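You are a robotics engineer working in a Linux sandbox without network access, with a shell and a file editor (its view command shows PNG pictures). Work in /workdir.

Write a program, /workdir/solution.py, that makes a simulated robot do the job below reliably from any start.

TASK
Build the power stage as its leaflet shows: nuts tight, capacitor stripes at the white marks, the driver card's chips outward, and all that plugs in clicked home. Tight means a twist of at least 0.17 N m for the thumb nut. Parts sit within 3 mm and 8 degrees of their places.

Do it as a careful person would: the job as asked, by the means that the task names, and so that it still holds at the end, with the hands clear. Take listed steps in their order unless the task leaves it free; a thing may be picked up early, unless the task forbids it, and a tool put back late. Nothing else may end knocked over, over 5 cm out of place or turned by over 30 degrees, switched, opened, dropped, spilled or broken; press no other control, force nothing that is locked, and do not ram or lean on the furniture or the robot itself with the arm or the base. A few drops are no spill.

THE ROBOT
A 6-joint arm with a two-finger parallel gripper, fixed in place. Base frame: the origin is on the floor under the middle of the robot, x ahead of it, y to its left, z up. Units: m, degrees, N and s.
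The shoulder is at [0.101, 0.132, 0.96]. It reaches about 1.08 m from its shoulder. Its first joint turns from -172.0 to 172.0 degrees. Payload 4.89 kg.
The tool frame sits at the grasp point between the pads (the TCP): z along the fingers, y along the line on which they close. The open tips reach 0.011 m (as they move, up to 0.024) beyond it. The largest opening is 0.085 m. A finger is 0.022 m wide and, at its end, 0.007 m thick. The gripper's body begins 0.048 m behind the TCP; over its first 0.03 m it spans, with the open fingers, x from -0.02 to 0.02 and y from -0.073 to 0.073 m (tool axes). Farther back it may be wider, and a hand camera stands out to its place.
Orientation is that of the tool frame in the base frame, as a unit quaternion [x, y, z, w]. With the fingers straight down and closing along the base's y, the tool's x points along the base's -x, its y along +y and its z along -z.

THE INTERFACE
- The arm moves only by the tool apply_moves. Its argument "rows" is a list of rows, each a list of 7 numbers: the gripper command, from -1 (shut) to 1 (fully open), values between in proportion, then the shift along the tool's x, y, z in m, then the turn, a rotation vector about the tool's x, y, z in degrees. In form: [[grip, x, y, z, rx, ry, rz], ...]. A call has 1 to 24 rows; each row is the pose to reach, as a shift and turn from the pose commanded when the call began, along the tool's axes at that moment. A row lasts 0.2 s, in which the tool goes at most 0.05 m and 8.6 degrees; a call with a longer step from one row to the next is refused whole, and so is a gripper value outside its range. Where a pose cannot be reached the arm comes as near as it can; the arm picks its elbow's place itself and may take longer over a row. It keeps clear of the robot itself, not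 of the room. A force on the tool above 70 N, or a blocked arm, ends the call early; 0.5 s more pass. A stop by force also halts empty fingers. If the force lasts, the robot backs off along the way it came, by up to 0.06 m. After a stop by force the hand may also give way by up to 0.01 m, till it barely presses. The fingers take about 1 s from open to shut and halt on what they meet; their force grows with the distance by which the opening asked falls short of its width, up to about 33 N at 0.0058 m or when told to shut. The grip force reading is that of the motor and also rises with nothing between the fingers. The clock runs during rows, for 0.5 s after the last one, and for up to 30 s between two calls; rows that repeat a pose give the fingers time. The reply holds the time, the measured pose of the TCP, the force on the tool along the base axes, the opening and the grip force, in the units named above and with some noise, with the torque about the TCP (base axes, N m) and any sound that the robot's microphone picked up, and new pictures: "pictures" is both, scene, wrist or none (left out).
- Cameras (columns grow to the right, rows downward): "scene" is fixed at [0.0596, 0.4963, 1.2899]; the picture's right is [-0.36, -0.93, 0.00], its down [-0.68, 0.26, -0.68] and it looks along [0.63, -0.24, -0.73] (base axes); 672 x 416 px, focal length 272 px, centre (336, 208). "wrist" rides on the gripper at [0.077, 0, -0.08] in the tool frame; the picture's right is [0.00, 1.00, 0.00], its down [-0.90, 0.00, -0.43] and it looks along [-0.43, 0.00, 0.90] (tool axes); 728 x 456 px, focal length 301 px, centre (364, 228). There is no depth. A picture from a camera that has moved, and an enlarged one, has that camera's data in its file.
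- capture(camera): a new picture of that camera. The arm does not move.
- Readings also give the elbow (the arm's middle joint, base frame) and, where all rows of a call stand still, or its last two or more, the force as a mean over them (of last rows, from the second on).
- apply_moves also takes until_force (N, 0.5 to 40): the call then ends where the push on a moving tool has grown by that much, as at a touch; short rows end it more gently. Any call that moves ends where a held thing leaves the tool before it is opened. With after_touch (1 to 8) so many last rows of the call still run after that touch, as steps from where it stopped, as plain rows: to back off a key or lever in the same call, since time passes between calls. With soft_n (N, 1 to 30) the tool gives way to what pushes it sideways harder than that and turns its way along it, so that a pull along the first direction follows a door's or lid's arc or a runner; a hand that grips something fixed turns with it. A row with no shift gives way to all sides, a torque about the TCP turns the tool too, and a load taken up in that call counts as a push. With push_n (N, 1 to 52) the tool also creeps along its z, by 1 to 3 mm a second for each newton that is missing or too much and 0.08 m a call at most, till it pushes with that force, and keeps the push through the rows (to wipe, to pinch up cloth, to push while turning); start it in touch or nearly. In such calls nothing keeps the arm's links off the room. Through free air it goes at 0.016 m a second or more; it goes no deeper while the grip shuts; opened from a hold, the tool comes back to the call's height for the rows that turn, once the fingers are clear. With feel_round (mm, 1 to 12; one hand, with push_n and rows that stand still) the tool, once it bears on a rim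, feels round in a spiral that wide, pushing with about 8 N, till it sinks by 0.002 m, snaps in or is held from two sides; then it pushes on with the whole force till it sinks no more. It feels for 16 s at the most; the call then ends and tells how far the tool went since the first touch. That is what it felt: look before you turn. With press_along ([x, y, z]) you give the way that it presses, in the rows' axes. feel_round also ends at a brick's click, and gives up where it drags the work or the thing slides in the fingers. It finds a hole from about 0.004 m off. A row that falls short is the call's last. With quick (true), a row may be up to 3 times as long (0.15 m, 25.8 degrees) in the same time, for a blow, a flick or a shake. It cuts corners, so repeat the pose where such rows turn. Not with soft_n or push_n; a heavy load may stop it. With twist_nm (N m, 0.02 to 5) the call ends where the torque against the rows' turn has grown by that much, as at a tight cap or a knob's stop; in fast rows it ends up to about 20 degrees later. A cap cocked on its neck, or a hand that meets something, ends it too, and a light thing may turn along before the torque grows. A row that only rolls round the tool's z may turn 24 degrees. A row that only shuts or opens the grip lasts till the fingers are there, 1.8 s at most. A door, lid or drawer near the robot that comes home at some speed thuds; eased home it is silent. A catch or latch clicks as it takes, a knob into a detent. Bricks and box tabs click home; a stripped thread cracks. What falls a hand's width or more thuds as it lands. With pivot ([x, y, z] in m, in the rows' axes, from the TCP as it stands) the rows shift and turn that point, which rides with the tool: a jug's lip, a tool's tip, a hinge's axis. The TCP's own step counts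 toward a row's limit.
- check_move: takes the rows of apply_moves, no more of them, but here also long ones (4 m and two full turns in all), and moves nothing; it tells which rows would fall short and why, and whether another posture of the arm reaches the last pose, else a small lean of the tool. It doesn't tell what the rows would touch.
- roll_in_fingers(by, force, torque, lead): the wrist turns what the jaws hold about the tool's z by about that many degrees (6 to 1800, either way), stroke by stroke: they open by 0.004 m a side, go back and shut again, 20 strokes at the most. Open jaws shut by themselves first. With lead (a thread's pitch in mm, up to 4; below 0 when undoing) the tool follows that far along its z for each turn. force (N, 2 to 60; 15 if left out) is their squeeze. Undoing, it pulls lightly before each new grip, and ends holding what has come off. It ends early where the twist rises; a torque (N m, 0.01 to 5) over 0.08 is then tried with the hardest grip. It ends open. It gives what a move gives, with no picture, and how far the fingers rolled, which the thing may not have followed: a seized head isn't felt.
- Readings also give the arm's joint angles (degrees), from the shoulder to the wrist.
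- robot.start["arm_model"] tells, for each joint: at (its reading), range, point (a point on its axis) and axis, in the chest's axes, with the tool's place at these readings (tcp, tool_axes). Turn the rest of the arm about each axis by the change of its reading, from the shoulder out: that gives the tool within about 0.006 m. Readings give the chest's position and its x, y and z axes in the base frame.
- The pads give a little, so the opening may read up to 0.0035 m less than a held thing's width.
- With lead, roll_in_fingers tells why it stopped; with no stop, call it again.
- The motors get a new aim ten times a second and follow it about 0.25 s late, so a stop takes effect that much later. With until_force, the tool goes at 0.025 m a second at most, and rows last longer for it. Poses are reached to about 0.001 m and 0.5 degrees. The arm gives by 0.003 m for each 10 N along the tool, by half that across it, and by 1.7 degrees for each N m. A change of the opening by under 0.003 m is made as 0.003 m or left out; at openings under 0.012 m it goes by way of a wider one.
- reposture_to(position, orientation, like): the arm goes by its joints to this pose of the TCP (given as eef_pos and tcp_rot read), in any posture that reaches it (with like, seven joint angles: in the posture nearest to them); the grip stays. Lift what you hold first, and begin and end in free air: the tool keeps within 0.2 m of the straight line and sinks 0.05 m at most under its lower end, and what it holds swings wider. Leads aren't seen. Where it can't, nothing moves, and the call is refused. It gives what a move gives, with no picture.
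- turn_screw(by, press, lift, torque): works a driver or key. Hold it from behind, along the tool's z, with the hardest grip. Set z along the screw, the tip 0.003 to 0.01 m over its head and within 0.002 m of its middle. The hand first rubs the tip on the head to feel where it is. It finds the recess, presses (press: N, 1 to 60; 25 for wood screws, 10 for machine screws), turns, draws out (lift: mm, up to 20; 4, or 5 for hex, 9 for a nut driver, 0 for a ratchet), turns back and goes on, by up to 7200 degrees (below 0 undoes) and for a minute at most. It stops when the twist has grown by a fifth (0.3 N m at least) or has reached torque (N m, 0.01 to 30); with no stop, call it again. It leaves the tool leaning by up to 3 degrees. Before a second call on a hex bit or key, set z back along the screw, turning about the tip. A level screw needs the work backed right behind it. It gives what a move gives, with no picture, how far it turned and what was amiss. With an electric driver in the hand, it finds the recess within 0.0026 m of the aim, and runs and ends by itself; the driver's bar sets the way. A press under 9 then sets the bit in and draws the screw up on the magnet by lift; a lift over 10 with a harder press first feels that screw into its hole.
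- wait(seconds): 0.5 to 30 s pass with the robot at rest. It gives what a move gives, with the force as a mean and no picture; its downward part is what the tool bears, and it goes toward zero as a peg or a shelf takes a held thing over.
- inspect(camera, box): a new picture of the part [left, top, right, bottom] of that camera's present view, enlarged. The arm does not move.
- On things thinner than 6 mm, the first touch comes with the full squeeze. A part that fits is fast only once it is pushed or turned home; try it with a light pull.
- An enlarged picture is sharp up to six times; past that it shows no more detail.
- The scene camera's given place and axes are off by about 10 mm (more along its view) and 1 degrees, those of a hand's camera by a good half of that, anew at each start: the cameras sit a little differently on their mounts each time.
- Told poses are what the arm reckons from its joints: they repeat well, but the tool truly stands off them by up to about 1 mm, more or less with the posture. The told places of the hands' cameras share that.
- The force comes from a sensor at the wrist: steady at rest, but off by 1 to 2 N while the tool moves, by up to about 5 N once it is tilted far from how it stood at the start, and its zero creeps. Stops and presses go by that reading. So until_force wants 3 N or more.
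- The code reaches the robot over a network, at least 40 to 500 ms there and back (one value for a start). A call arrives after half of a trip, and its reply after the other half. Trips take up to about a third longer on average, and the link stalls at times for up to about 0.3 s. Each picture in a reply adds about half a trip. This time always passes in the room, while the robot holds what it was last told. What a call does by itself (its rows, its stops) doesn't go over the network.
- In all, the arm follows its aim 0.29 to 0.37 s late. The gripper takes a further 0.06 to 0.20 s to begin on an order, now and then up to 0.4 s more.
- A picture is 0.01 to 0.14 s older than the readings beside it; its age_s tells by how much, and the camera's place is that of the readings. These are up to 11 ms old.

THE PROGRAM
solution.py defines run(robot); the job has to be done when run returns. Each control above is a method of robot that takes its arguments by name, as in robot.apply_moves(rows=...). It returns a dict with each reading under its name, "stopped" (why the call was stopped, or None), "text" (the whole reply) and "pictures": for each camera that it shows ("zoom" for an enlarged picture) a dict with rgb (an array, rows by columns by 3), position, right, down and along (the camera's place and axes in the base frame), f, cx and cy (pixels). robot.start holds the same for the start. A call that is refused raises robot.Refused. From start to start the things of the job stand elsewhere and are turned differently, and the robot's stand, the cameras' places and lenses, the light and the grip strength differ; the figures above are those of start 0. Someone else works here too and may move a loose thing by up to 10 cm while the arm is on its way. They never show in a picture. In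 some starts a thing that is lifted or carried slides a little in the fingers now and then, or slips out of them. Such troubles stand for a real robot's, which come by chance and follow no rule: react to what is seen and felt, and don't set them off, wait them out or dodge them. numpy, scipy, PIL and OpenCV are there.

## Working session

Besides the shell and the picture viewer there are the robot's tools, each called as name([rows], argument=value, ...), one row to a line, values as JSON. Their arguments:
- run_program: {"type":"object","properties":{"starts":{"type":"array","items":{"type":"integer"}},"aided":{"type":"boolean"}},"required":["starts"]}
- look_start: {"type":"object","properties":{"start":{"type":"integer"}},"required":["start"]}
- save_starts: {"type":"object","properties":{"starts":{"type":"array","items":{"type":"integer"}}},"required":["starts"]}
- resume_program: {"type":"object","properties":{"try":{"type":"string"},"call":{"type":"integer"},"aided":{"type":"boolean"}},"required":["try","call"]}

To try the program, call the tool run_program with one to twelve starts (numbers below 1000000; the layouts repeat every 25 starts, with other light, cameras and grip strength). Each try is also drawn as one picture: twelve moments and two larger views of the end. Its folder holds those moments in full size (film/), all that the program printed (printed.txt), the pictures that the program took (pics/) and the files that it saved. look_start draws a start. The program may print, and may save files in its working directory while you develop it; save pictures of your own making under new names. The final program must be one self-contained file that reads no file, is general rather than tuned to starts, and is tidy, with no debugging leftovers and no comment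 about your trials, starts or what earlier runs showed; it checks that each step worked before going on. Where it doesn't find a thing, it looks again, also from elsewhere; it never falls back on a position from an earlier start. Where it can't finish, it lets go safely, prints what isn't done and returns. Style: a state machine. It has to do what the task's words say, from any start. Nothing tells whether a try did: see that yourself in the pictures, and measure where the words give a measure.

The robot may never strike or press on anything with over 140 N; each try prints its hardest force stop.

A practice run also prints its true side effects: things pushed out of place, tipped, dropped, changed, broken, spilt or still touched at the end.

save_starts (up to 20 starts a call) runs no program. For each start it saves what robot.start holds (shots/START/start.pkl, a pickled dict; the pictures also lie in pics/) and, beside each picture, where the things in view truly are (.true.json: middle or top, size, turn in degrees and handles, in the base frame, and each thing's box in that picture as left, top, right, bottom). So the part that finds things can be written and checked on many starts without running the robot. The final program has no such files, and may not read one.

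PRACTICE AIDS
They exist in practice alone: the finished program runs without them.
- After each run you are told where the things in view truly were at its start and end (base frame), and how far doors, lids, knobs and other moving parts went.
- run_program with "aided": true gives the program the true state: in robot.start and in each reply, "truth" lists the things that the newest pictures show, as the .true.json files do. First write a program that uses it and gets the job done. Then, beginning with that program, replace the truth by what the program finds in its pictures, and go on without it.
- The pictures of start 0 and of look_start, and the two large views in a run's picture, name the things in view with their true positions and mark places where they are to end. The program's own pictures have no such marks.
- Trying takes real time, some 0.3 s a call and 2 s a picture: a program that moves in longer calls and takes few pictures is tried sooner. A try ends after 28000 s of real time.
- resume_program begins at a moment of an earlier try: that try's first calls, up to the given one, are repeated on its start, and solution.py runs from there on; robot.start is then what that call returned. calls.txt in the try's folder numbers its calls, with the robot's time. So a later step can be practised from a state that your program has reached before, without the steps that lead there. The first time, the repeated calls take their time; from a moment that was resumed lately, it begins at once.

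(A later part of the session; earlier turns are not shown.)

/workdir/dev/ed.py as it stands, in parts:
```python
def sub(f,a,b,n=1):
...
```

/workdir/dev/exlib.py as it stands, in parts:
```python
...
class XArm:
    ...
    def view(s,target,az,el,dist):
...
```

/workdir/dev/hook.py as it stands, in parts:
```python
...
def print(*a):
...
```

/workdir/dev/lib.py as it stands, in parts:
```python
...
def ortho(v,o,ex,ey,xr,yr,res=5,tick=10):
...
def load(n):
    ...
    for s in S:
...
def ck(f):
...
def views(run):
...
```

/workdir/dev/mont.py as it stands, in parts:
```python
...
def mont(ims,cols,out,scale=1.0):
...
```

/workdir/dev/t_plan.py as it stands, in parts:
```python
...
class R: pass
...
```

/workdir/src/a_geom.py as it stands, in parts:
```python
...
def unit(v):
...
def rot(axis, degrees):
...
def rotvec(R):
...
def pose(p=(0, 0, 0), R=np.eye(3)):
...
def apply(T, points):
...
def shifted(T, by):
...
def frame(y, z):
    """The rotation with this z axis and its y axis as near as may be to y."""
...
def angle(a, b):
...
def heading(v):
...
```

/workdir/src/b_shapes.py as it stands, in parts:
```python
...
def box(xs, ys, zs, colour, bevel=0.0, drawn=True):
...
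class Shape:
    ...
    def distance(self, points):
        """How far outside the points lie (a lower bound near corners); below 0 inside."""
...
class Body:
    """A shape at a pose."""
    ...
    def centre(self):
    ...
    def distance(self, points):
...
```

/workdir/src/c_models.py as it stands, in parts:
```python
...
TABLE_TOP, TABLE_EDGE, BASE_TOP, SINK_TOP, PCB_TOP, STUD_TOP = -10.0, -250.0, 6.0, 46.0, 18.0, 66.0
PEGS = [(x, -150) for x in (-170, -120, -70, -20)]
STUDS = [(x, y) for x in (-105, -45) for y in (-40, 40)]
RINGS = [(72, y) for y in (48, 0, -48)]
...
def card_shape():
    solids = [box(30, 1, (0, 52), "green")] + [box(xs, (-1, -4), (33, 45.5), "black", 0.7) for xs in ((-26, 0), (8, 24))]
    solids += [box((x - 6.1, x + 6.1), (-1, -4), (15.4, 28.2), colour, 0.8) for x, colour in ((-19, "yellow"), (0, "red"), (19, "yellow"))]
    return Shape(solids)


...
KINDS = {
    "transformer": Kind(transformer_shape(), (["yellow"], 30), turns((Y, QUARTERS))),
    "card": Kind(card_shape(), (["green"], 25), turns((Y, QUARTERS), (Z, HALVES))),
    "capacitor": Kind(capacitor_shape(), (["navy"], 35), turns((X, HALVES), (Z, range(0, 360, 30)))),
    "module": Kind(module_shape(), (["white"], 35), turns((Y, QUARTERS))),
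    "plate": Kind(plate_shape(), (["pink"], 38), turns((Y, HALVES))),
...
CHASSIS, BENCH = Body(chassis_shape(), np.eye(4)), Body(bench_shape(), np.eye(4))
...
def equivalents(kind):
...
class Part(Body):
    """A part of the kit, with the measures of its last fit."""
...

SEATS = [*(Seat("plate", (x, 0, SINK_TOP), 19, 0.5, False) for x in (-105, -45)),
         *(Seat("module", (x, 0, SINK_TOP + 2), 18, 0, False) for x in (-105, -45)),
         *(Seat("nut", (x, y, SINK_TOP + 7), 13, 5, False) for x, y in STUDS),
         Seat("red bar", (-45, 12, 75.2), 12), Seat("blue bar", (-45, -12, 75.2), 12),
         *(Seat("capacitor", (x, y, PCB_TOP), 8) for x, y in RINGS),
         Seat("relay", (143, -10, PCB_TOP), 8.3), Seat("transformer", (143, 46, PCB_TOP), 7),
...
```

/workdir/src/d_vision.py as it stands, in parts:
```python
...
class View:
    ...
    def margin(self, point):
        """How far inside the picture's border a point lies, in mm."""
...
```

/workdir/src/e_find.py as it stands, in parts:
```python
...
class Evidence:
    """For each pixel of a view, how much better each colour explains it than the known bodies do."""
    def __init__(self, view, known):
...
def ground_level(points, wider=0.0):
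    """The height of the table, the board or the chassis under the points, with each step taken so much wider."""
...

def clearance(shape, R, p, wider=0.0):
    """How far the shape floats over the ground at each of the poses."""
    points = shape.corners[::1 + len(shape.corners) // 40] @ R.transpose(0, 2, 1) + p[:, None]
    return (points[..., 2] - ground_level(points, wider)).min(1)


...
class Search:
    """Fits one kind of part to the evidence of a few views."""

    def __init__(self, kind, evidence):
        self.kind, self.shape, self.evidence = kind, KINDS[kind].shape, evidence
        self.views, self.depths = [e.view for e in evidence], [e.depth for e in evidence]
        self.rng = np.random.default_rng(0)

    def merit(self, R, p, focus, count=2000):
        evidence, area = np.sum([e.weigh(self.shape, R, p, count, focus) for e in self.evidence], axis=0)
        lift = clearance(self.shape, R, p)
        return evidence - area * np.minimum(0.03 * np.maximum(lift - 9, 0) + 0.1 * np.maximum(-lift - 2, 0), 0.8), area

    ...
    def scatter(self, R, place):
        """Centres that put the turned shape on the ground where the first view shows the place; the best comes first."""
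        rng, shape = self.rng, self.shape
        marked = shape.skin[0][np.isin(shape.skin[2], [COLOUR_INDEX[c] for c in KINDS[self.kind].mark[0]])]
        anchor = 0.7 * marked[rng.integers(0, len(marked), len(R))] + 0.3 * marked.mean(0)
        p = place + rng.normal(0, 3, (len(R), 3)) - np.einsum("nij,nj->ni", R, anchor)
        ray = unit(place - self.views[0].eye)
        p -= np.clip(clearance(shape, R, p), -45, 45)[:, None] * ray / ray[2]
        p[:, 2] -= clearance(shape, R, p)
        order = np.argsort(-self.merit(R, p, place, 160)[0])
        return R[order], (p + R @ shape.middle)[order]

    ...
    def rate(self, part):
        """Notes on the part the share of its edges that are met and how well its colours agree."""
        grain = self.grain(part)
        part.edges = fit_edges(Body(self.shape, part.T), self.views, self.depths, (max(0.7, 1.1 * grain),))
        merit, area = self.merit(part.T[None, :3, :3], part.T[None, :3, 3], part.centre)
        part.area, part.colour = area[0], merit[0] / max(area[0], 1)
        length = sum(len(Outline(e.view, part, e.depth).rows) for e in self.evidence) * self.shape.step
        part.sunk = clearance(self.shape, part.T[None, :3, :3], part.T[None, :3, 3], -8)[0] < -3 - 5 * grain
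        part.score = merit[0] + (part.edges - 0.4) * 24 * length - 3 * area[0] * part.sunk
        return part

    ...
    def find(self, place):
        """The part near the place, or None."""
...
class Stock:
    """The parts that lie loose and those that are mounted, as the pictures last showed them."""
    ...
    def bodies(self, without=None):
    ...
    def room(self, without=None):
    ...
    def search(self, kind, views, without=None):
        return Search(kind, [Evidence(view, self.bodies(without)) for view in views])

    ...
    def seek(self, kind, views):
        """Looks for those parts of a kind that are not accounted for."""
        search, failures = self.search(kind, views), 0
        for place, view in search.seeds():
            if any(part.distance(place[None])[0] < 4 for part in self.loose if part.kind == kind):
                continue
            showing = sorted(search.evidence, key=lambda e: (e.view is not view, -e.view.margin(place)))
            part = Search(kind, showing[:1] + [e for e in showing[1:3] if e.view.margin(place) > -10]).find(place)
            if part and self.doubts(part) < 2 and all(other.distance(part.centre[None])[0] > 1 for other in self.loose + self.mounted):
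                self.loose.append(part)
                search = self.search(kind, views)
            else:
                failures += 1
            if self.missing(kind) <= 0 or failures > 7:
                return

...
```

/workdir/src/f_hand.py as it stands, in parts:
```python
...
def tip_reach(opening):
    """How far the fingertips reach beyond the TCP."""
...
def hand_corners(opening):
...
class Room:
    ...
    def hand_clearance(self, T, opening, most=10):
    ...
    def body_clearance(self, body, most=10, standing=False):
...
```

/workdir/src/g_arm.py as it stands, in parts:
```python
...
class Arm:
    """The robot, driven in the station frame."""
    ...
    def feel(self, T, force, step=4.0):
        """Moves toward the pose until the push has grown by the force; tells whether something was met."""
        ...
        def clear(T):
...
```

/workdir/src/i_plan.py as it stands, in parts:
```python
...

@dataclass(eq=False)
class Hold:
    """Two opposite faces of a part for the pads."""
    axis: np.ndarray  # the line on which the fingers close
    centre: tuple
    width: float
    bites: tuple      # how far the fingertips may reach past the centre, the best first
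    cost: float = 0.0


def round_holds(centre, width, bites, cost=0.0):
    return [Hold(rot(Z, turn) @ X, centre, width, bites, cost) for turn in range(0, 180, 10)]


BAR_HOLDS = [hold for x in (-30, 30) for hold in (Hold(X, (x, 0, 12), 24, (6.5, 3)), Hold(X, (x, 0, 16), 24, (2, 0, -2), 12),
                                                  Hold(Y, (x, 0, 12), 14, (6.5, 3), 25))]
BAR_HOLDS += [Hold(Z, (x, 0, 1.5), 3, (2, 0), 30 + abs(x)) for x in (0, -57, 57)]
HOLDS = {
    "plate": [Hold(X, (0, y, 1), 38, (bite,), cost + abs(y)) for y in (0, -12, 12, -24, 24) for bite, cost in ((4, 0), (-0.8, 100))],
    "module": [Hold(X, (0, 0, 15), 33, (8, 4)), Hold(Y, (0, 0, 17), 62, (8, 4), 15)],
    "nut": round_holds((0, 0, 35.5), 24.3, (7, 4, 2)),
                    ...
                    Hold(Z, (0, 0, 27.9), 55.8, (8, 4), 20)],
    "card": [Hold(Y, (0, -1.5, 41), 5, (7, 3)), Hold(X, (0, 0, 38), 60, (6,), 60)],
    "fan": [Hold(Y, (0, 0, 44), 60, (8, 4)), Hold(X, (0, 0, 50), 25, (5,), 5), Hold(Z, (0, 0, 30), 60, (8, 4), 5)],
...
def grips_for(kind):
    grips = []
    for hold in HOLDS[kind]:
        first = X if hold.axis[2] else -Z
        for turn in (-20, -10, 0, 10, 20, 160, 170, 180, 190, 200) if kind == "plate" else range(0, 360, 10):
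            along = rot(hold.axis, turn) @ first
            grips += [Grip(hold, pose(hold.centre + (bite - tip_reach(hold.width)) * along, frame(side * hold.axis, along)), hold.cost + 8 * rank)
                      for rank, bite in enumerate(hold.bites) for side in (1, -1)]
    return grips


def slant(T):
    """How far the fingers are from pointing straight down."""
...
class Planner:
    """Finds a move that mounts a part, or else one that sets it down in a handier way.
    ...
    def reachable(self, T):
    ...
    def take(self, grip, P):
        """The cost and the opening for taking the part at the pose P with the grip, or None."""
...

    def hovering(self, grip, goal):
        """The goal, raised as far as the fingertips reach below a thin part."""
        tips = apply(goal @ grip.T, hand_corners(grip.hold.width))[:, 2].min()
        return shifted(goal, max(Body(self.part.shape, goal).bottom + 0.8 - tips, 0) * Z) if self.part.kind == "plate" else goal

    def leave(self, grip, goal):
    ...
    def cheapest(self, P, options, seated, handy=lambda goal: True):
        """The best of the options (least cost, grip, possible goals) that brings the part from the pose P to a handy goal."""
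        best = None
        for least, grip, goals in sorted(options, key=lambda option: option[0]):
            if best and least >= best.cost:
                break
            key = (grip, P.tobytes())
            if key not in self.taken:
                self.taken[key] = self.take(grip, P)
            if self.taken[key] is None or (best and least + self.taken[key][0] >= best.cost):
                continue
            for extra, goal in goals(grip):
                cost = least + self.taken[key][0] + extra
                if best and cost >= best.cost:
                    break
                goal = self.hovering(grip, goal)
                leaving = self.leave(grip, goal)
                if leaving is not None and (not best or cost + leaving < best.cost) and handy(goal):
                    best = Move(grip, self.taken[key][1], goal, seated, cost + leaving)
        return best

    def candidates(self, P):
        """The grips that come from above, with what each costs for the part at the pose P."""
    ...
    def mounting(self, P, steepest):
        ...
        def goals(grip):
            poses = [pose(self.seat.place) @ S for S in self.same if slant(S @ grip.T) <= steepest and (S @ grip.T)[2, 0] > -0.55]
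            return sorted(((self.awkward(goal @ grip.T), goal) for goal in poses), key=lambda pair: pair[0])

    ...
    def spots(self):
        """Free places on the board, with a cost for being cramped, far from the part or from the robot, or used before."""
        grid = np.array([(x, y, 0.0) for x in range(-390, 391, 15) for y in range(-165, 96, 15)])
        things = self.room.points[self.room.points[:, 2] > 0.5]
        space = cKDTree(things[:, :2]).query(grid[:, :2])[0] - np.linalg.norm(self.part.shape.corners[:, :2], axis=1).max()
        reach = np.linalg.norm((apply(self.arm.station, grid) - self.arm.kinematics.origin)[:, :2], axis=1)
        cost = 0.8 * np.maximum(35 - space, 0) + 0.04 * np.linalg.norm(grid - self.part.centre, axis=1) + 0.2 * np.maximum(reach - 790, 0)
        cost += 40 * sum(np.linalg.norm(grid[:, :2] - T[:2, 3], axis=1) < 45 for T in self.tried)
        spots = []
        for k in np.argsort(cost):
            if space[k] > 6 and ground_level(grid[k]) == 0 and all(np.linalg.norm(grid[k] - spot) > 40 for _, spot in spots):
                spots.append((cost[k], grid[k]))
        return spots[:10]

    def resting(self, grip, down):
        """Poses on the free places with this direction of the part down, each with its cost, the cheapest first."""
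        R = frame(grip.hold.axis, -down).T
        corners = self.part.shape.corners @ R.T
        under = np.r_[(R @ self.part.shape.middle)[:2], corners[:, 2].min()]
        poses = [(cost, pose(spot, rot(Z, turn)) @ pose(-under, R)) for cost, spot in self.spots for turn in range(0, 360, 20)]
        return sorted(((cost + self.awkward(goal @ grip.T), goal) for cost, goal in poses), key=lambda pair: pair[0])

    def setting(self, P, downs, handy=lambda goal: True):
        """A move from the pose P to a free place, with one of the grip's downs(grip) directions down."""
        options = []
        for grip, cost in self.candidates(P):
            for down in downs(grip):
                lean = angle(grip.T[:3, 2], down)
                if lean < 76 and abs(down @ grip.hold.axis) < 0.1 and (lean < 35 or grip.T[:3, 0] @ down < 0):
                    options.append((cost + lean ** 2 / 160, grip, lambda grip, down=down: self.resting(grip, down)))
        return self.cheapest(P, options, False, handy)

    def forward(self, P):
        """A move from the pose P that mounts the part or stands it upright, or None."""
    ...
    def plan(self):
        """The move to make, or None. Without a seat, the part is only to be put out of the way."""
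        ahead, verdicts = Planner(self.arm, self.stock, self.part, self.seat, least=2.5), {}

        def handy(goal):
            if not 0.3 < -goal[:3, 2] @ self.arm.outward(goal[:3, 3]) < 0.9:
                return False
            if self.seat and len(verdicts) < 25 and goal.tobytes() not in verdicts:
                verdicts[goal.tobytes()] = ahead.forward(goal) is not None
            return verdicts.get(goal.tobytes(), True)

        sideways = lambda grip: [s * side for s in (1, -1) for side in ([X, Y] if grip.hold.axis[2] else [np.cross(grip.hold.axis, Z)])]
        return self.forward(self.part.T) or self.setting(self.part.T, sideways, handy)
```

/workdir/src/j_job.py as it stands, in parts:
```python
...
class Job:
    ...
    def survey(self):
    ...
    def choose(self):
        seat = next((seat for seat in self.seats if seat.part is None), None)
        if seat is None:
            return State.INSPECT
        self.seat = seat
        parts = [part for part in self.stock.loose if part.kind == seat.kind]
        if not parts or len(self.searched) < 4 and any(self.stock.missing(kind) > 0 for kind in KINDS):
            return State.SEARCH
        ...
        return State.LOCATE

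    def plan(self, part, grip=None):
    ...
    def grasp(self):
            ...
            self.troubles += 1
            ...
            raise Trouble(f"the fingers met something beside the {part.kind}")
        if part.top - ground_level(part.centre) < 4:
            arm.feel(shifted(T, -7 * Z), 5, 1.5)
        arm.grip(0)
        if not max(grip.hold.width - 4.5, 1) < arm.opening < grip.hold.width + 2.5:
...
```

```bash
cd /workdir && cat dev/lib.py | head -60; ls runs/027_start42/ | grep ck04[2-4]; python3 - <<'E'
exec(open('/workdir/dev/lib.py').read())
j=ck('runs/027_start42/ck0434.pkl')
for p in j.stock.loose: print(p.kind,p.centre.round(),apply(j.arm.station,p.centre).round(), rotvec(p.T[:3,:3]).round(), p.T[:3,:3].round(2).tolist() if p.kind=='relay' else '')
print(j.arm.kinematics.origin, j.arm.kinematics.upper, j.arm.kinematics.fore, j.arm.kinematics.link, j.arm.kinematics.hand, j.arm.kinematics.limits)
p=[p for p in j.stock.loose if p.kind=='relay'][0]
P=Planner(j.arm,j.stock,p,j.seat)
import collections
for g,c in P.candidates(p.T):
    T=p.T@g.T
    if g.cost>4: continue
    r=P.reachable(T)
    if r: print(g.hold.width,round(slant(T)),T[:3,2].round(2),T[:3,0].round(2),P.take(g,p.T),round(P.room.hand_clearance(T,g.hold.width),1))
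E
python3 ov.py 027_start42 432 433
```

```text
import os; os.environ["OMP_NUM_THREADS"]=os.environ["OPENBLAS_NUM_THREADS"]="1"
import glob,pickle,sys,time,os
for _f in sorted(glob.glob('/workdir/src/*.py')): exec(compile(open(_f).read(),_f,'exec'))
from PIL import Image
sys.path.insert(0,'/workdir/dev')
from mont import mont
np.set_printoptions(suppress=True,linewidth=170,precision=3)
RUNS=(0,2,3,4,5,7,8,9,13,15,16,17)
def over(v,bs,depth=None,sc=1,col=(255,0,255)):
    im=cv2.resize(v.rgb,None,fx=sc,fy=sc,interpolation=cv2.INTER_CUBIC)
    for b in bs:
        for p in v.project(apply(b.T,Outline(v,b,depth).rows[:,:3]))[0]: cv2.circle(im,(int(((p[0]+.5)*sc-.5)*16),int(((p[1]+.5)*sc-.5)*16)),14,col,-1,cv2.LINE_AA,4)
    return np.ascontiguousarray(im[::-1,::-1])
def ortho(v,o,ex,ey,xr,yr,res=5,tick=10):
    xs=np.arange(xr[0],xr[1],1/res); ys=np.arange(yr[1],yr[0],-1/res)
    P=np.array(o)+xs[None,:,None]*np.array(ex)+ys[:,None,None]*np.array(ey)
    uv=v.project(P)[0].astype(np.float32)
    im=cv2.remap(v.rgb,uv[...,0],uv[...,1],cv2.INTER_CUBIC)
    ov=im.copy()
    for x in range(int(np.ceil(xr[0]/tick))*tick,int(xr[1]),tick):
        k=round((x-xr[0])*res); cv2.line(ov,(k,0),(k,im.shape[0]),(255,0,255),1); cv2.putText(im,str(x),(k+2,11),0,.4,(255,255,0),1); cv2.putText(ov,str(x),(k+2,11),0,.4,(255,255,0),1)
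    for y in range(int(np.ceil(yr[0]/tick))*tick,int(yr[1]),tick):
        k=round((yr[1]-y)*res); cv2.line(ov,(0,k),(im.shape[1],k),(255,0,255),1); cv2.putText(im,str(y),(2,k-2),0,.4,(255,255,0),1); cv2.putText(ov,str(y),(2,k-2),0,.4,(255,255,0),1)
    return cv2.addWeighted(im,.6,ov,.4,0)
def load(n):
    S=pickle.load(open(f'/workdir/runs/008_start{n}/shots.pkl','rb')); st,m=pickle.load(open('/workdir/dev/cal8.pkl','rb'))[n]; V=[]
    for s in S:
        v=View(s); v.T=inv(st)@v.told@m; v.tag=s['tag']; v.tool=inv(st)@pose(np.array(s['eef'])*1000,Rotation.from_quat(s['rot']).as_matrix()); V.append(v)
    return V,[(t['name'],apply(inv(st),np.array(t['centre'])*1000),wrap(t['yaw']-heading(st[:3,0])),t['tilt']) for t in S[0]['start']]
KN=['plate','module','plate','module','fan','nut','nut','nut','nut','red bar','blue bar','capacitor','capacitor','capacitor','transformer','relay']
def mkview(s):
    v=View.__new__(View); v.rgb=s['rgb']; v.f=s['f']; v.principal=s['pr']; v.size=np.array(v.rgb.shape[1::-1]); v.T=v.told=s['T']; v.likelihood=None
    v.hand=[Body(fingers_shape(s['w']),s['tool'])]; v.tool=s['tool']; return v
NAME={'pink insulator plate':'plate','white switching module':'module','small square fan':'fan','thumb nut':'nut','red bus bar':'red bar','blue bus bar':'blue bar','striped capacitor':'capacitor','main transformer':'transformer','orange start relay':'relay'}
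def ck(f):
    import io
    class U(pickle.Unpickler):
        def persistent_load(s, p): return KINDS[p[1]].shape if p[0] == 'shape' else globals()[p[1]]
    name,d,a,n,model=U(open(glob.glob(f)[0],'rb')).load()
    j=Job.__new__(Job); j.__dict__.update(d); j.arm=Arm.__new__(Arm); j.arm.__dict__.update(a); return j
def views(run):
    r='/workdir/runs/'+run; f=open(r+'/views.pkl','rb'); out={}; L=[]
    while True:
        try: L.append(pickle.load(f))
        except EOFError: break
    P=sorted(glob.glob(r+'/pics/*_zoom.png'),key=lambda p:int(os.path.basename(p).split('_')[0]))[-len(L):]
    class D(dict):
        def __getitem__(s,n):
            d,p=dict.__getitem__(s,n); d['rgb']=np.array(Image.open(p).convert('RGB')); return mkview(d)
    return D({d['n']:(d,p) for d,p in zip(L,P)})
ck0424.pkl
ck0425.pkl
ck0429.pkl
ck0430.pkl
ck0434.pkl
ck0436.pkl
ck0440.pkl
ck0442.pkl
ck0446.pkl
ck0448.pkl
card [310.  59.  26.] [1002.  294.  775.] [ 5. -0. -0.] 
red bar [ 115. -125.   16.] [733. 302. 765.] [  -0.    3. -180.] 
blue bar [  98. -188.    8.] [677. 269. 756.] [ -23.  110. -118.] 
fan [-402.  -55.   28.] [417. 717. 776.] [  -1.    1. -173.] 
nut [-149. -201.    3.] [493. 434. 752.] [-61.   2. -21.] 
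nut [ -92. -166.    5.] [558. 419. 754.] [   7. -112.  138.] 
module [-240. -113.   19.] [491. 560. 768.] [  1.  -0. 176.] 
module [-335. -110.   20.] [426. 630. 768.] [ 0. -0. -6.] 
nut [-233. -189.    7.] [442. 502. 756.] [  98.  -12. -120.] 
nut [   8. -131.   10.] [653. 373. 759.] [75. 16. -3.] 
transformer [262. -31.  17.] [904. 264. 766.] [ 92. -12. -11.] 
plate [-653.   45.   13.] [310. 964. 762.] [-10.  60.   4.] 
relay [448.  10.   6.] [1065.  162.  755.] [-92.  74. -51.] [[0.21, -0.35, 0.91], [-0.98, -0.09, 0.19], [0.01, -0.93, -0.36]]
[ 59.9   0.  960. ] 424.9916247747871 391.9811852514335 100.00144780107803 242.06152000000003 [[-170.  170.]
 [ -95.  112.]
 [   2.  164.]
 [ -66.  273.]
 [-170.  170.]
 [-175.  175.]]
28 49 [ 0.74  0.15 -0.66] [0.64 0.15 0.75] (np.float64(20.975571586026895), 42) 1.4
28 49 [ 0.74  0.15 -0.66] [-0.64 -0.15 -0.75] None -11.7
```

View /workdir/pics/m.png

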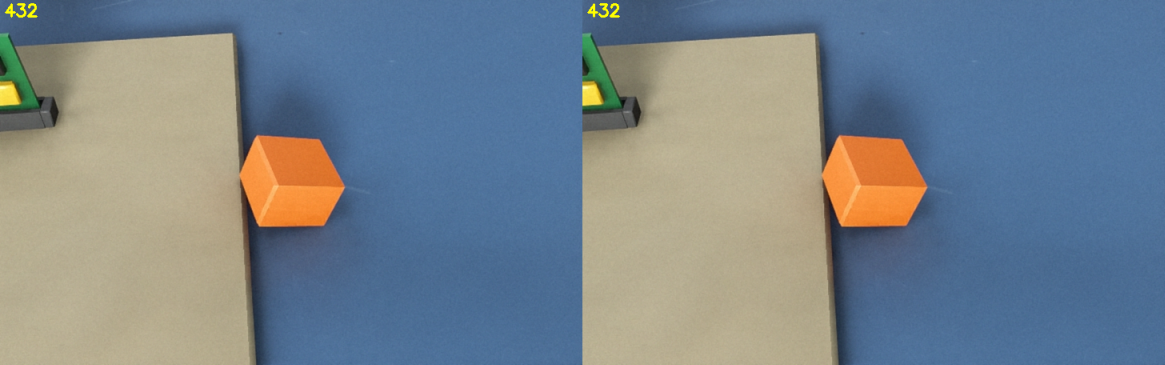

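```bash
cd /workdir && cat src/b_shapes.py | sed -n 1,168p; python3 - <<'E'
exec(open('/workdir/dev/lib.py').read())
j=ck('runs/027_start44/ck0763.pkl'); V=views('027_start44')
p=[p for p in j.stock.loose if p.kind=='card'][0]; print(p.T.round(2),p.edges,p.colour)
v=V[761]; v2=V[763]
ims=[ortho(x,apply(p.T,(0,1,0)),p.T[:3,0],p.T[:3,2],(-40,40),(-10,62),7) for x in (v,v2)]
mont(ims,2,'/workdir/pics/m.png',1)
E
```

```text
# ---------------------------------------------------------------- shapes

def sphere_points(count):
    k = np.arange(count) + 0.5
    z, turn = 1 - 2 * k / count, np.pi * (1 + 5 ** 0.5) * k
    return np.column_stack([np.sqrt(1 - z * z) * np.cos(turn), np.sqrt(1 - z * z) * np.sin(turn), z])


DIRECTIONS = sphere_points(200)

# Each colour as it looks beside the kitting board: red, green, blue, the spread of its shading, and its sheen.
COLOURS = {"other": (128, 128, 128, 0.5, 0), "board": (144, 137, 114, 0.19, 3), "table": (69, 97, 130, 0.19, 11),
           "metal": (138, 138, 134, 0.33, 25), "green": (25, 92, 53, 0.31, 34), "red": (140, 39, 31, 0.33, 15),
           "blue": (43, 85, 175, 0.27, 16), "brass": (144, 117, 49, 0.37, 20), "white": (228, 228, 218, 0.28, 7),
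           "black": (40, 40, 39, 0.4, 22), "pink": (228, 164, 167, 0.13, 7), "copper": (145, 78, 36, 0.36, 16),
           "navy": (35, 47, 92, 0.28, 30), "orange": (208, 101, 24, 0.21, 19), "yellow": (226, 190, 20, 0.31, 21)}
COLOUR_INDEX = {name: i for i, name in enumerate(COLOURS)}


class Solid:
    """A convex piece of one colour. A piece that is not drawn only hides and obstructs."""

    def __init__(self, points, colour, drawn=True):
        self.points, self.colour, self.drawn = np.array(points, float), colour, drawn
        self.hull = ConvexHull(self.points)
        self.planes = np.unique(self.hull.equations.round(4) + 0.0, axis=0)

    def moved(self, T):
        return Solid(apply(T, self.points), self.colour, self.drawn)

    def edges(self, step):
        """Rows of point, tangent and the two face normals along the edges."""
        rows, normals = [], self.hull.equations[:, :3]
        for i, (corners, beside) in enumerate(zip(self.hull.simplices, self.hull.neighbors)):
            for k, j in enumerate(beside):
                if j > i and normals[i] @ normals[j] < 0.999:
                    a, b = self.points[np.delete(corners, k)]
                    count = max(1, round(np.linalg.norm(b - a) / step))
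                    rows += [np.r_[a + (b - a) * (n + 0.5) / count, unit(b - a), normals[i], normals[j]] for n in range(count)]
        return rows

    def surface(self, area, rng):
        """Rows of point and normal, one for so much area."""
        a, b, c = self.points[self.hull.simplices].transpose(1, 0, 2)
        total = np.cumsum(np.linalg.norm(np.cross(b - a, c - a), axis=1) / 2)
        face = np.searchsorted(total, np.arange(area / 2, total[-1], area))
        s, t = np.sqrt(rng.random((len(face), 1))), (np.arange(len(face))[:, None] * 0.618034) % 1
        return np.hstack([a[face] * (1 - s) + s * (b[face] * (1 - t) + c[face] * t), self.hull.equations[face, :3]])


def box(xs, ys, zs, colour, bevel=0.0, drawn=True):
    low, high = np.array([sorted(r) if np.ndim(r) else (-r, r) for r in (xs, ys, zs)], float).T
    signs = np.array([(i, j, k) for i in (-1, 1) for j in (-1, 1) for k in (-1, 1)])
    cuts = bevel * (1 - np.eye(3)) if bevel else np.zeros((1, 3))
    return Solid(np.vstack([(low + high) / 2 + signs * ((high - low) / 2 - cut) for cut in cuts]), colour, drawn)


def lathe(profile, colour, at=(0, 0), sides=24, drawn=True):
    """A piece turned about z from (radius, z) pairs."""
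    turn = np.arange(sides) * 2 * np.pi / sides
    return Solid([(at[0] + r * np.cos(a), at[1] + r * np.sin(a), z) for r, z in profile for a in turn], colour, drawn)


def circle(centre, radius, count=20):
    """Edge rows of a hole's or rim's outline in a face that looks up."""
    turn = (np.arange(count) + 0.5) * 2 * np.pi / count
    return [np.r_[np.array(centre) + radius * np.array([c, s, 0]), -s, c, 0, Z, Z] for c, s in zip(np.cos(turn), np.sin(turn))]


class Shape:
    """A rigid thing made of solids, with samples of its edges and of its surface."""

    def __init__(self, solids, lines=(), step=2.0):
        self.solids, self.step = solids, step
        self.planes = np.vstack([s.planes for s in solids])
        self.first = np.cumsum([0] + [len(s.planes) for s in solids[:-1]])
        corners = np.vstack([s.points for s in solids])
        self.corners = corners[ConvexHull(corners).vertices]
        self.middle = (corners.min(0) + corners.max(0)) / 2
        self.radius = np.linalg.norm(corners - self.middle, axis=1).max()
        half = np.ptp(corners, axis=0) / 2
        self.levers = np.sqrt((half ** 2).sum() - half ** 2)
        self.lines = list(lines)

    def distance(self, points):
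        """How far outside the points lie (a lower bound near corners); below 0 inside."""
        return np.maximum.reduceat(points @ self.planes[:, :3].T + self.planes[:, 3], self.first, axis=1).min(1)

    def hides(self, points, eye):
        """Whether the shape lies between each point and the eye."""
        near = points @ self.planes[:, :3].T + self.planes[:, 3]
        rise = (self.planes[:, :3] @ eye + self.planes[:, 3]) - near
        share = -near / np.where(np.abs(rise) < 1e-9, 1e-9, rise)
        enter = np.maximum.reduceat(np.where(rise < 0, share, 0), self.first, axis=1)
        leave = np.minimum.reduceat(np.where(rise >= 0, share, 1), self.first, axis=1)
        return (np.maximum(enter, 0) + 0.002 < np.minimum(leave, 1)).any(1)

    @cached_property
    def edges(self):
        """Edge rows, and the solid that each belongs to (-1 for lines on a face)."""
        groups = [s.edges(self.step) if s.drawn else [] for s in self.solids]
        owner = np.array([i for i, rows in enumerate(groups) for _ in rows] + [-1] * len(self.lines))
        rows = np.array(sum(groups, []) + self.lines)
        outside = self.distance(rows[:, :3] + 0.05 * (rows[:, 6:9] + rows[:, 9:])) > -0.1
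        return rows[outside], owner[outside]

    @cached_property
    def skin(self):
        """Surface points, their normals and colours, and the area that each stands for."""
        rng = np.random.default_rng(0)
        whole, parts = sum(s.hull.area for s in self.solids), []
        for s in self.solids:
            area = min(whole / 900, s.hull.area / 36)
            parts += [np.r_[row, COLOUR_INDEX[s.colour], area] for row in s.surface(area, rng)]
        rows = np.array(parts)
        rows = rng.permutation(rows[self.distance(rows[:, :3] + 0.06 * rows[:, 3:6]) > 0]).astype(np.float32)
        return rows[:, :3], rows[:, 3:6], rows[:, 6].astype(int), rows[:, 7]

    @cached_property
    def cloud(self):
        """Points that outline the shape as an obstacle."""
        points = np.vstack([self.edges[0][:, :3], self.skin[0], self.corners])
        return points[np.unique((points / 2.5).round(), axis=0, return_index=True)[1]]

    @cached_property
    def exposure(self):
        """The area that each surface point shows toward each of DIRECTIONS."""
        points, normals, _, area = self.skin
        lifted = points + 0.1 * normals
        return np.array([area * np.maximum(normals @ d, 0) * ~self.hides(lifted, self.middle + 200 * d)
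                         for d in DIRECTIONS], np.float32)

    @cached_property
    def least_area(self):
        """An area that the shape shows from nearly every side."""
        return float(np.percentile(self.exposure.sum(1), 15))


class Body:
    """A shape at a pose."""

    def __init__(self, shape, T):
        self.shape, self.T = shape, T

    @property
    def centre(self):
        return apply(self.T, self.shape.middle)

    @property
    def bottom(self):
        return apply(self.T, self.shape.corners)[:, 2].min()

    @property
    def top(self):
        return apply(self.T, self.shape.corners)[:, 2].max()

    def distance(self, points):
        return self.shape.distance(apply(inv(self.T), points))

    def hides(self, points, eye):
        rays = unit(points - eye)
        near = np.linalg.norm(np.cross(rays, self.centre - eye), axis=1) < self.shape.radius
        hidden, back = np.zeros(len(points), bool), inv(self.T)
        if near.any():
            hidden[near] = self.shape.hides(apply(back, points[near]), apply(back, eye))
        return hidden
[[  0.87   0.05  -0.49 239.69]
 [ -0.49   0.06  -0.87 -12.2 ]
 [ -0.01   1.     0.08   3.51]
 [  0.     0.     0.     1.  ]] 0.8677845597267151 1.8058448045228728
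```

View /workdir/pics/m.png

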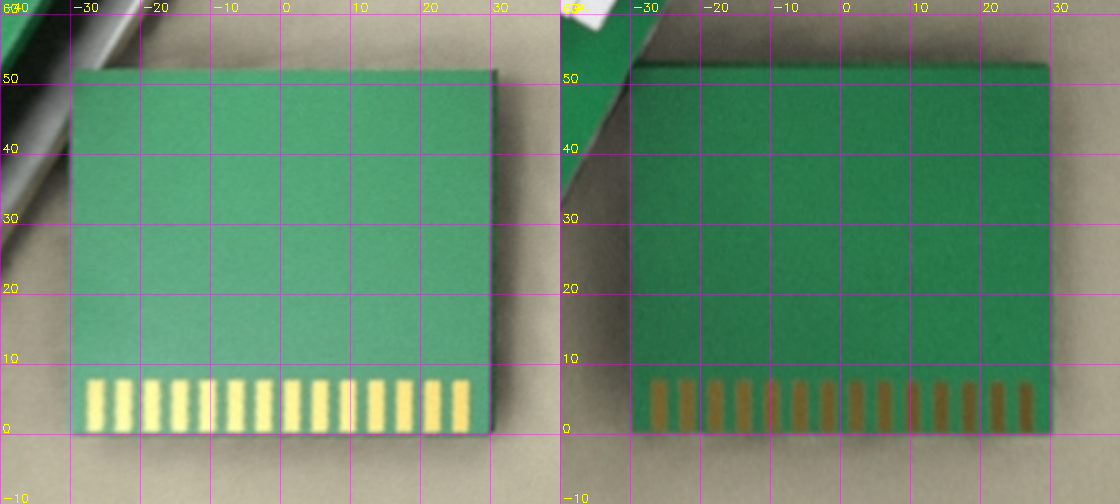

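```bash
cd /workdir && cp -r src src_027 && grep -h -A3 "w3 o" runs/02*/log.txt | grep -E "^ +w[0-9]" | head -5; grep -h -A3 "w5 o" runs/026*/log.txt | grep -E "^ +w[0-9]" | head -3; cat dev/ed.py; python3 - <<'E'
exec(open('/workdir/dev/ed.py').read())
# --- models
sub(C,'''solids = [box(30, 1, (0, 52), "green")] + [box(xs''','''solids = [box(30, 1, (0, 52), "green"), box(27.2, 1.1, (0.5, 7.7), "brass")]
    solids += [box(xs''')
sub(C,'STUDS = [(x, y) for x in (-105, -45) for y in (-40, 40)]','STUDS = [(x, y) for y in (40, -40) for x in (-45, -105)]')
sub(C,'0.5, False) for x in (-105, -45))','0.5, False) for x in (-45, -105))')
sub(C,'18, 0, False) for x in (-105, -45))','18, 0, False) for x in (-45, -105))')
# --- finding perched parts
sub(E,'''def clearance(shape, R, p, wider=0.0):
    """How far the shape floats over the ground at each of the poses."""
    points = shape.corners[::1 + len(shape.corners) // 40] @ R.transpose(0, 2, 1) + p[:, None]
    return (points[..., 2] - ground_level(points, wider)).min(1)
''','''def perch_level(bodies):
    """A function like ground_level that tells how high these bodies may prop up a part that has fallen on them."""
    cells = lambda points: tuple(np.clip((points[..., k] / 4 + half).astype(int), 0, 2 * half) for k, half in enumerate((60, 35)))
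    heights, cloud = np.full((121, 71), TABLE_TOP), np.vstack([apply(body.T, body.shape.cloud) for body in bodies])
    np.maximum.at(heights, cells(cloud), cloud[:, 2])
    heights = ndimage.maximum_filter(heights, 11)
    return lambda points: np.maximum(ground_level(points), heights[cells(points)])


def clearances(shape, R, p, *levels):
    """How far the shape floats over each of the levels, at each of the poses."""
    points = shape.corners[::1 + len(shape.corners) // 40] @ R.transpose(0, 2, 1) + p[:, None]
    return np.array([(points[..., 2] - level(points)).min(1) for level in levels])
''')
sub(E,'''    def __init__(self, kind, evidence):
        self.kind, self.shape, self.evidence = kind, KINDS[kind].shape, evidence
''','''    def __init__(self, kind, evidence, perch):
        self.kind, self.shape, self.evidence, self.perch = kind, KINDS[kind].shape, evidence, perch
''')
sub(E,'''        lift = clearance(self.shape, R, p)
        return evidence - area * np.minimum(0.03 * np.maximum(lift - 9, 0) + 0.1 * np.maximum(-lift - 2, 0), 0.8), area''',
'''        lift, afloat = clearances(self.shape, R, p, ground_level, self.perch)
        return evidence - area * np.minimum(0.03 * np.maximum(afloat - 9, 0) + 0.1 * np.maximum(-lift - 2, 0), 0.8), area''')
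sub(E,'''"""Centres that put the turned shape on the ground where''','''"""Centres that put the turned shape on the ground or a perch where''')
sub(E,'''        ray = unit(place - self.views[0].eye)
        p -= np.clip(clearance(shape, R, p), -45, 45)[:, None] * ray / ray[2]
        p[:, 2] -= clearance(shape, R, p)
''','''        ray, perched = unit(place - self.views[0].eye), np.clip(rng.uniform(-0.9, 1.2, len(R)), 0, 1)
        lift = lambda p: ((1 - perched, perched) * clearances(shape, R, p, ground_level, self.perch)).sum(0)
        p -= np.clip(lift(p), -55, 55)[:, None] * ray / ray[2]
        p[:, 2] -= lift(p)
''')
sub(E,'''        part.sunk = clearance(self.shape, part.T[None, :3, :3], part.T[None, :3, 3], -8)[0] < -3 - 5 * grain
''','''        corners = apply(part.T, self.shape.corners)
        part.sunk = (ground_level(corners, -8) - corners[:, 2]).max() > 3 + 5 * grain
''')
sub(E,'''return Search(kind, [Evidence(view, self.bodies(without)) for view in views])''','''return Search(kind, [Evidence(view, self.bodies(without)) for view in views], perch_level([CHASSIS, *self.mounted]))''')
sub(E,'''if e.view.margin(place) > -10]).find(place)''','''if e.view.margin(place) > -10], search.perch).find(place)''')
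# --- planner
sub(I,'''    cost: float = 0.0


def round_holds''','''    cost: float = 0.0
    turns: tuple = range(0, 360, 10)  # of the fingers about that line
    flat: np.ndarray = None           # the normal of a thin part, whose edges the fingers reach by skimming what it lies on


def leaning(most):
    return [turn + lean for turn in (0, 180) for lean in range(-most, most + 1, 10)]


def round_holds''')
sub(I,'''    "plate": [Hold(X, (0, y, 1), 38, (bite,), cost + abs(y)) for y in (0, -12, 12, -24, 24) for bite, cost in ((4, 0), (-0.8, 100))],
''','''    "plate": PLATE_HOLDS,
''')
sub(I,'''HOLDS = {
''','''PLATE_HOLDS = [hold for y in (0, -12, 12, -24, 24, -38, 38)
               for hold in (Hold(X, (0, y, 1), 38, (4,), abs(y), leaning(20)), Hold(X, (0, y, 1), 38, (-0.8,), 100 + abs(y), leaning(30), Z),
                            Hold(Z, (0, y, 1), 2, (0, -12), 200))]
HOLDS = {
''')
sub(I,'''"card": [Hold(Y, (0, -1.5, 41), 5, (7, 3)), Hold(X, (0, 0, 38), 60, (6,), 60)],''','''"card": [Hold(Y, (0, -1.5, 41), 5, (7, 3)), Hold(X, (0, 0, 38), 60, (6,), 60),
             Hold(X, (0, 0, 36), 60, (-0.8,), 100, np.add(leaning(60), 90), Y)],''')
sub(I,'''        first = X if hold.axis[2] else -Z
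        for turn in (-20, -10, 0, 10, 20, 160, 170, 180, 190, 200) if kind == "plate" else range(0, 360, 10):
            along = rot(hold.axis, turn) @ first
            grips += [Grip(hold, pose(hold.centre + (bite - tip_reach(hold.width)) * along, frame(side * hold.axis, along)), hold.cost + 8 * rank)
                      for rank, bite in enumerate(hold.bites) for side in (1, -1)]
    return grips
''','''        for turn in hold.turns:
            along = inward = rot(hold.axis, turn) @ (X if hold.axis[2] else -Z)
            tcp = hold.centre - tip_reach(hold.width) * along
            if hold.flat is not None:
                inward, across = np.sign(along @ hold.flat) * hold.flat, np.cross(hold.axis, along)
                tcp -= 11 * np.sign(round(across @ inward, 6)) * across
            grips += [Grip(hold, pose(tcp + bite * inward, frame(side * hold.axis, along)), hold.cost + 8 * rank)
                      for rank, bite in enumerate(hold.bites) for side in (1, -1)]
    return grips
''')
sub(I,'''    def hovering(self, grip, goal):
        """The goal, raised as far as the fingertips reach below a thin part."""
        tips = apply(goal @ grip.T, hand_corners(grip.hold.width))[:, 2].min()
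        return shifted(goal, max(Body(self.part.shape, goal).bottom + 0.8 - tips, 0) * Z) if self.part.kind == "plate" else goal
''','''    def hover(self, grip, down):
        """How far above the ground the part has to be let go, with this direction of it down, for the hand to stay clear."""
        hand = apply(grip.T, np.vstack([hand_corners(grip.hold.width + wider) for wider in (0, self.RELEASE)]))
        return max((hand @ down).max() + 0.8 - (self.part.shape.corners @ down).max(), 0)
''')
sub(I,'''                goal = self.hovering(grip, goal)
''','')
sub(I,'''            poses = [pose(self.seat.place) @ S for S in self.same if slant(S @ grip.T) <= steepest and (S @ grip.T)[2, 0] > -0.55]
''','''            poses = [pose(self.seat.place + (self.hover(grip, -S[2, :3]) if self.part.kind == "plate" else 0) * Z) @ S
                     for S in self.same if slant(S @ grip.T) <= steepest and (S @ grip.T)[2, 0] > -0.55]
''')
sub(I,'''        cost += 40 * sum(''','''        cost += 0.3 * np.maximum(-120 - grid[:, 1], 0) + 40 * sum(''')
sub(I,'''with a cost for being cramped, far from the part or from the robot, or used before.''','''with a cost for being cramped, far from the part or the robot, near the edge, or used before.''')
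sub(I,'''corners[:, 2].min()]
''','''corners[:, 2].min() - self.hover(grip, down)]
''')
sub(I,'''    def setting(self, P, downs, handy=lambda goal: True):
        """A move from the pose P to a free place, with one of the grip's downs(grip) directions down."""
        options = []
        for grip, cost in self.candidates(P):
            for down in downs(grip):
                lean = angle(grip.T[:3, 2], down)
                if lean < 76 and abs(down @ grip.hold.axis) < 0.1 and (lean < 35 or grip.T[:3, 0] @ down < 0):
                    options.append((cost + lean ** 2 / 160, grip, lambda grip, down=down: self.resting(grip, down)))
''','''    def setting(self, P, downs, handy=lambda goal: True, level=True):
        """A move from the pose P to a free place, with one of the grip's downs(grip) directions down, and the jaws level or not."""
        options, highest = [], 0 if level and self.part.kind != "plate" else 12
        for grip, cost in self.candidates(P):
            for down in downs(grip):
                lean, roll = angle(grip.T[:3, 2], down), abs(down @ grip.hold.axis)
                if lean < 76 and roll < (0.1 if level else 0.75) and (lean < 35 or grip.T[:3, 0] @ down < 0):
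                    hover = self.hover(grip, down)
                    if hover <= highest:
                        options.append((cost + lean ** 2 / 160 + 30 * roll + 3 * hover, grip, lambda grip, down=down: self.resting(grip, down)))
''')
sub(I,'''        """The move to make, or None. Without a seat, the part is only to be put out of the way."""
''','''        """The move to make, or None: one that gets on, else one that lays the part down handily, else one that lets it topple.

        Without a seat, the part is only to be put out of the way.
        """
''')
sub(I,'''        return self.forward(self.part.T) or self.setting(self.part.T, sideways, handy)''','''        P = self.part.T
        tipped = [-P[:3, :3].T @ rot(Z, heading(P[:3, 0]) + turn) @ rot(X, 42) @ Z for turn in range(0, 360, 45)]
        return self.forward(P) or self.setting(P, sideways, handy) or self.setting(P, lambda grip: tipped, level=False)''')
# --- job
sub(J,'''        if part.top - ground_level(part.centre) < 4:
            arm.feel(shifted(T, -7 * Z), 5, 1.5)
''','''        if grip.hold.flat is not None:
            arm.feel(shifted(T, -6 * Z), 5, 1.5)
''')
sub(J,'''        parts = [part for part in self.stock.loose if part.kind == seat.kind]
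        if not parts''','''        parts = [part for part in self.stock.loose if blocks(part, seat)] or [part for part in self.stock.loose if part.kind == seat.kind]
        if not parts''')
sub(I,'''@dataclass(eq=False)
class Grip:''','''def blocks(part, seat):
    """Whether a loose part lies in or over the seat, or where the fingers have to be."""
    points = apply(part.T, part.shape.cloud)
    return any(KINDS[seat.kind].shape.distance(points - seat.place - lift * Z).min() < 14 for lift in (12, 30))


@dataclass(eq=False)
class Grip:''')
E
grep -n "\.top\b\|\.bottom\b" src/*.py; cat dev/t_plan.py
```

```text
def sub(f,a,b,n=1):
    f='/workdir/'+f; s=open(f).read(); assert s.count(a)>=1,(f,a); open(f,'w').write(s.replace(a,b) if n==0 else s.replace(a,b,n))
A,B,C,D,E,F,G,H,I,J=['src/'+n+'.py' for n in 'a_geom b_shapes c_models d_vision e_find f_hand g_arm h_eyes i_plan j_job'.split()]
exec(open('/workdir/dev/lib.py').read())
from multiprocessing import Pool
class R: pass
def job(n):
    S,st,th=pickle.load(open(f'runs/009_start{n}/survey.pkl','rb')); f=f'dev/stock{n}.pkl'; k=Stock()
    if not os.path.exists(f):
        k.update([mkview(s) for s in S]); pickle.dump([(p.kind,p.T) for p in k.loose],open(f,'wb'))
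    k.loose=[Part(*a) for a in pickle.load(open(f,'rb'))]
    for p in k.loose: p.T=shifted(p.T,-Z*clearance(p.shape,p.T[None,:3,:3],p.T[None,:3,3])[0]*(p.kind not in ('plate','red bar','blue bar')))
    r=R(); r.start=pickle.load(open(f'shots/{n}/start.pkl','rb')); arm=Arm(r); arm.station=st; txt=f'--{n}\n'
    for seat in SEATS:
        p=[p for p in k.loose if p.kind==seat.kind][0]; txt+=f'{p.kind[:6]}({angle(p.T[:3,2],Z):.0f})'
        for it in range(4):
            t=time.time()
            m=Planner(arm,k,p,seat,[]).plan()
            if not m: txt+=f' FAIL{p.centre.round()}'; break
            txt+=f' {slant(p.T@m.grip.T):.0f}>{slant(m.goal@m.grip.T):.0f} c{m.cost:.0f}'+(f' t{time.time()-t:.0f}' if time.time()-t>2 else ''); p.T=max((m.goal@S for S in equivalents(p.kind)),key=lambda T:round(T[2,2],3))
            if m.seated: break
        k.loose.remove(p); p.T=pose(seat.place); k.mounted.append(p); txt+='; '
    return txt
if __name__=='__main__':
    with Pool(2) as P: print('\n'.join(P.map(job,eval(sys.argv[1]) if len(sys.argv)>1 else (1,2,4,6,8,9,11,14,18,19))))
```

```bash
cd /workdir && python3 - <<'E'
exec(open('/workdir/dev/ed.py').read())
sub(B,'''    @property
    def bottom(self):
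        return apply(self.T, self.shape.corners)[:, 2].min()

    @property
    def top(self):
        return apply(self.T, self.shape.corners)[:, 2].max()

''','')
sub('dev/t_plan.py','clearance(p.shape,p.T[None,:3,:3],p.T[None,:3,3])[0]','clearances(p.shape,p.T[None,:3,:3],p.T[None,:3,3],ground_level)[0,0]')
E
cat > dev/t_rand.py <<'E'
"""planner on random resting poses"""
exec(open('/workdir/dev/lib.py').read())
from multiprocessing import Pool
class R: pass
def topple(kind,Rm):
    sh=KINDS[kind].shape; com={'nut':np.array([0,0,24.]),'red bar':np.array([0,0,5.]),'blue bar':np.array([0,0,5.]),'module':np.array([0,0,11.]),'card':np.array([0,-.5,27.])}.get(kind,sh.middle)
    c=sh.corners-com; d=Rm.T@-Z; d0=d.copy()
    for it in range(1500):
        h=c@d; w=np.exp((h-h.max())/0.05); g=(w@c)/w.sum(); g-=(g@d)*d; d=unit(d-g*(0.0004 if it<1000 else 0.00003))
    a=Rm@d
    return rot(np.cross(a,-Z)+1e-9*X,angle(a,-Z))@Rm
def rest(kind,Rm,xy):
    sh=KINDS[kind].shape; Rm=topple(kind,Rm); p=np.r_[xy,0]-Rm@sh.middle; pts=apply(pose(p,Rm),sh.corners)
    p[2]-=(pts[:,2]-ground_level(pts)).min(); return pose(p,Rm)
def job(a):
    si,seed=a; n=(1,2,4,6,8,9,11,14,18,19)[seed%10]; rng=np.random.default_rng(seed*100+si)
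    S,st,th=pickle.load(open(f'runs/009_start{n}/survey.pkl','rb')); k=Stock(); seat=SEATS[si]
    k.loose=[Part(*a) for a in pickle.load(open(f'dev/stock{n}.pkl','rb'))]
    for s in SEATS[:si+1]:
        p=[p for p in k.loose if p.kind==s.kind][0]; k.loose.remove(p); start=p.centre
        if s is not seat: k.mounted.append(Part(s.kind,pose(s.place)))
    r=R(); r.start=pickle.load(open(f'shots/{n}/start.pkl','rb')); arm=Arm(r); arm.station=st; room=k.room()
    for tr in range(200):
        xy=(start+(np.array(seat.place)-start)*rng.random()+rng.normal(0,35,3))[:2]
        p=Part(seat.kind,rest(seat.kind,Rotation.random(random_state=rng.integers(1e9)).as_matrix(),xy))
        pts=apply(p.T,p.shape.corners)
        if np.ptp(ground_level(pts))==0 and room.body_clearance(p,standing=True)>0.3 and xy[1]>-240 and all(o.distance(p.centre[None])[0]>0 for o in k.mounted): break
    k.loose.append(p); txt=f'{si} {seed} {p.kind} {p.centre.round()}'; tried=[]; t=time.time()
    for it in range(6):
        txt+=f' ({angle(p.T[:3,2],Z):.0f})'
        m=Planner(arm,k,p,seat,tried).plan()
        if not m: return False,txt+' FAIL'
        txt+=f' w{m.grip.hold.width:.0f} {slant(p.T@m.grip.T):.0f}>{slant(m.goal@m.grip.T):.0f} c{m.cost:.0f}'
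        if m.seated: return it<3 and time.time()-t<40,txt+f' t{time.time()-t:.0f}'
        tried.append(m.goal@m.grip.T); p.T=rest(p.kind,m.goal[:3,:3],apply(m.goal,p.shape.middle)[:2]); p.T=max((p.T@S for S in equivalents(p.kind)),key=lambda T:round(T[2,2],3))
    return False,txt+' LOOP'
if __name__=='__main__':
    seats=eval(sys.argv[1]); N=eval(sys.argv[2])
    with Pool(2) as P: out=P.map(job,[(s,i) for s in seats for i in N],1)
    print('\n'.join(t for ok,t in out if not ok or len(sys.argv)>3)); print(sum(ok for ok,t in out),len(out))
E
time python3 dev/t_plan.py "(1,9,18,19)"; time timeout 500 python3 dev/t_rand.py "(1,3,5,9,12,13,14,15,16)" "range(8)"
```

```text
--1
plate(1) 1>0 c9; plate(2) 2>0 c10; module(1) 1>0 c0; module(1) 1>0 c1; nut(78) 28>50 c60; nut(76) 16>60 c55; nut(76) 26>50 c62; nut(99) 39>60 c103; red ba(1) 1>0 c8; blue b(3) 3>0 c8; capaci(93) 23>70 c51 0>0 c0; capaci(87) 28>60 c46 0>0 c0; capaci(0) 0>0 c0; relay(91) 21>70 c51 0>0 c0; transf(1) 1>0 c1; card(2) 10>10 c13; fan(89) 1>0 c11 0>0 c3; 
--9
plate(1) 1>0 c9; plate(2) 2>0 c10; module(0) 0>0 c0; module(1) 1>0 c2; nut(1) 1>0 c0; nut(78) 29>50 c66; nut(77) 20>60 c82; nut(78) 28>50 c62; red ba(1) 1>0 c8; blue b(92) 32>60 c80 0>0 c8; capaci(91) 31>60 c44 0>0 c0; capaci(87) 19>70 c63 0>0 c0; capaci(88) 38>50 c38 0>0 c0; relay(90) 1>0 c10 20>70 c46 0>0 c0; transf(91) 31>60 c50 0>0 c0; card(3) 3>0 c6; fan(91) 1>0 c8 0>0 c2; 
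--18
plate(1) 1>0 c9; plate(1) 1>0 c10; module(1) 1>0 c1; module(0) 0>0 c0; nut(78) 18>60 c65; nut(79) 3>10 c14 30>60 c70; nut(86) 26>60 c70; nut(78) 29>50 c57; red ba(116) 26>0 c80 t2 30>60 c62 0>0 c8; blue b(2) 2>0 c8; capaci(88) 28>60 c40 0>0 c0; capaci(90) 30>60 c45 0>0 c0; capaci(90) 20>70 c41 0>0 c0; relay(90) 2>0 c9 20>70 c48 0>0 c0; transf(93) 33>60 c39 0>0 c0; card(2) 2>0 c4; fan(90) 1>0 c7 0>0 c3; 
--19
plate(1) 1>0 c9; plate(1) 1>0 c10; module(0) 0>0 c0; module(1) 1>0 c0; nut(1) 1>0 c0; nut(78) 21>60 c113; nut(76) 26>50 c54; nut(70) 40>30 c65; red ba(1) 1>0 c8; blue b(1) 1>0 c8; capaci(76) 16>60 c34 0>0 c0; capaci(90) 4>0 c9 30>60 c37 0>0 c0; capaci(90) 30>60 c41 0>0 c0; relay(93) 23>70 c57 0>0 c0; transf(94) 4>0 c3 30>60 c36 0>0 c0; card(2) 11>10 c14; fan(90) 1>0 c11 0>0 c3; 
3 3 module [-246. -118.   14.] (135) FAIL
15 6 card [270.  28.   3.] (90) w60 0>0 c108 (90) w60 0>0 c110 (90) w60 0>0 c109 (90) w60 0>0 c114 (90) w60 0>0 c115 (90) w60 0>0 c120 LOOP
70 72
real	0m17.439s
user	0m30.201s
sys	0m1.833s

real	1m11.243s
user	1m59.956s
sys	0m0.767s
```

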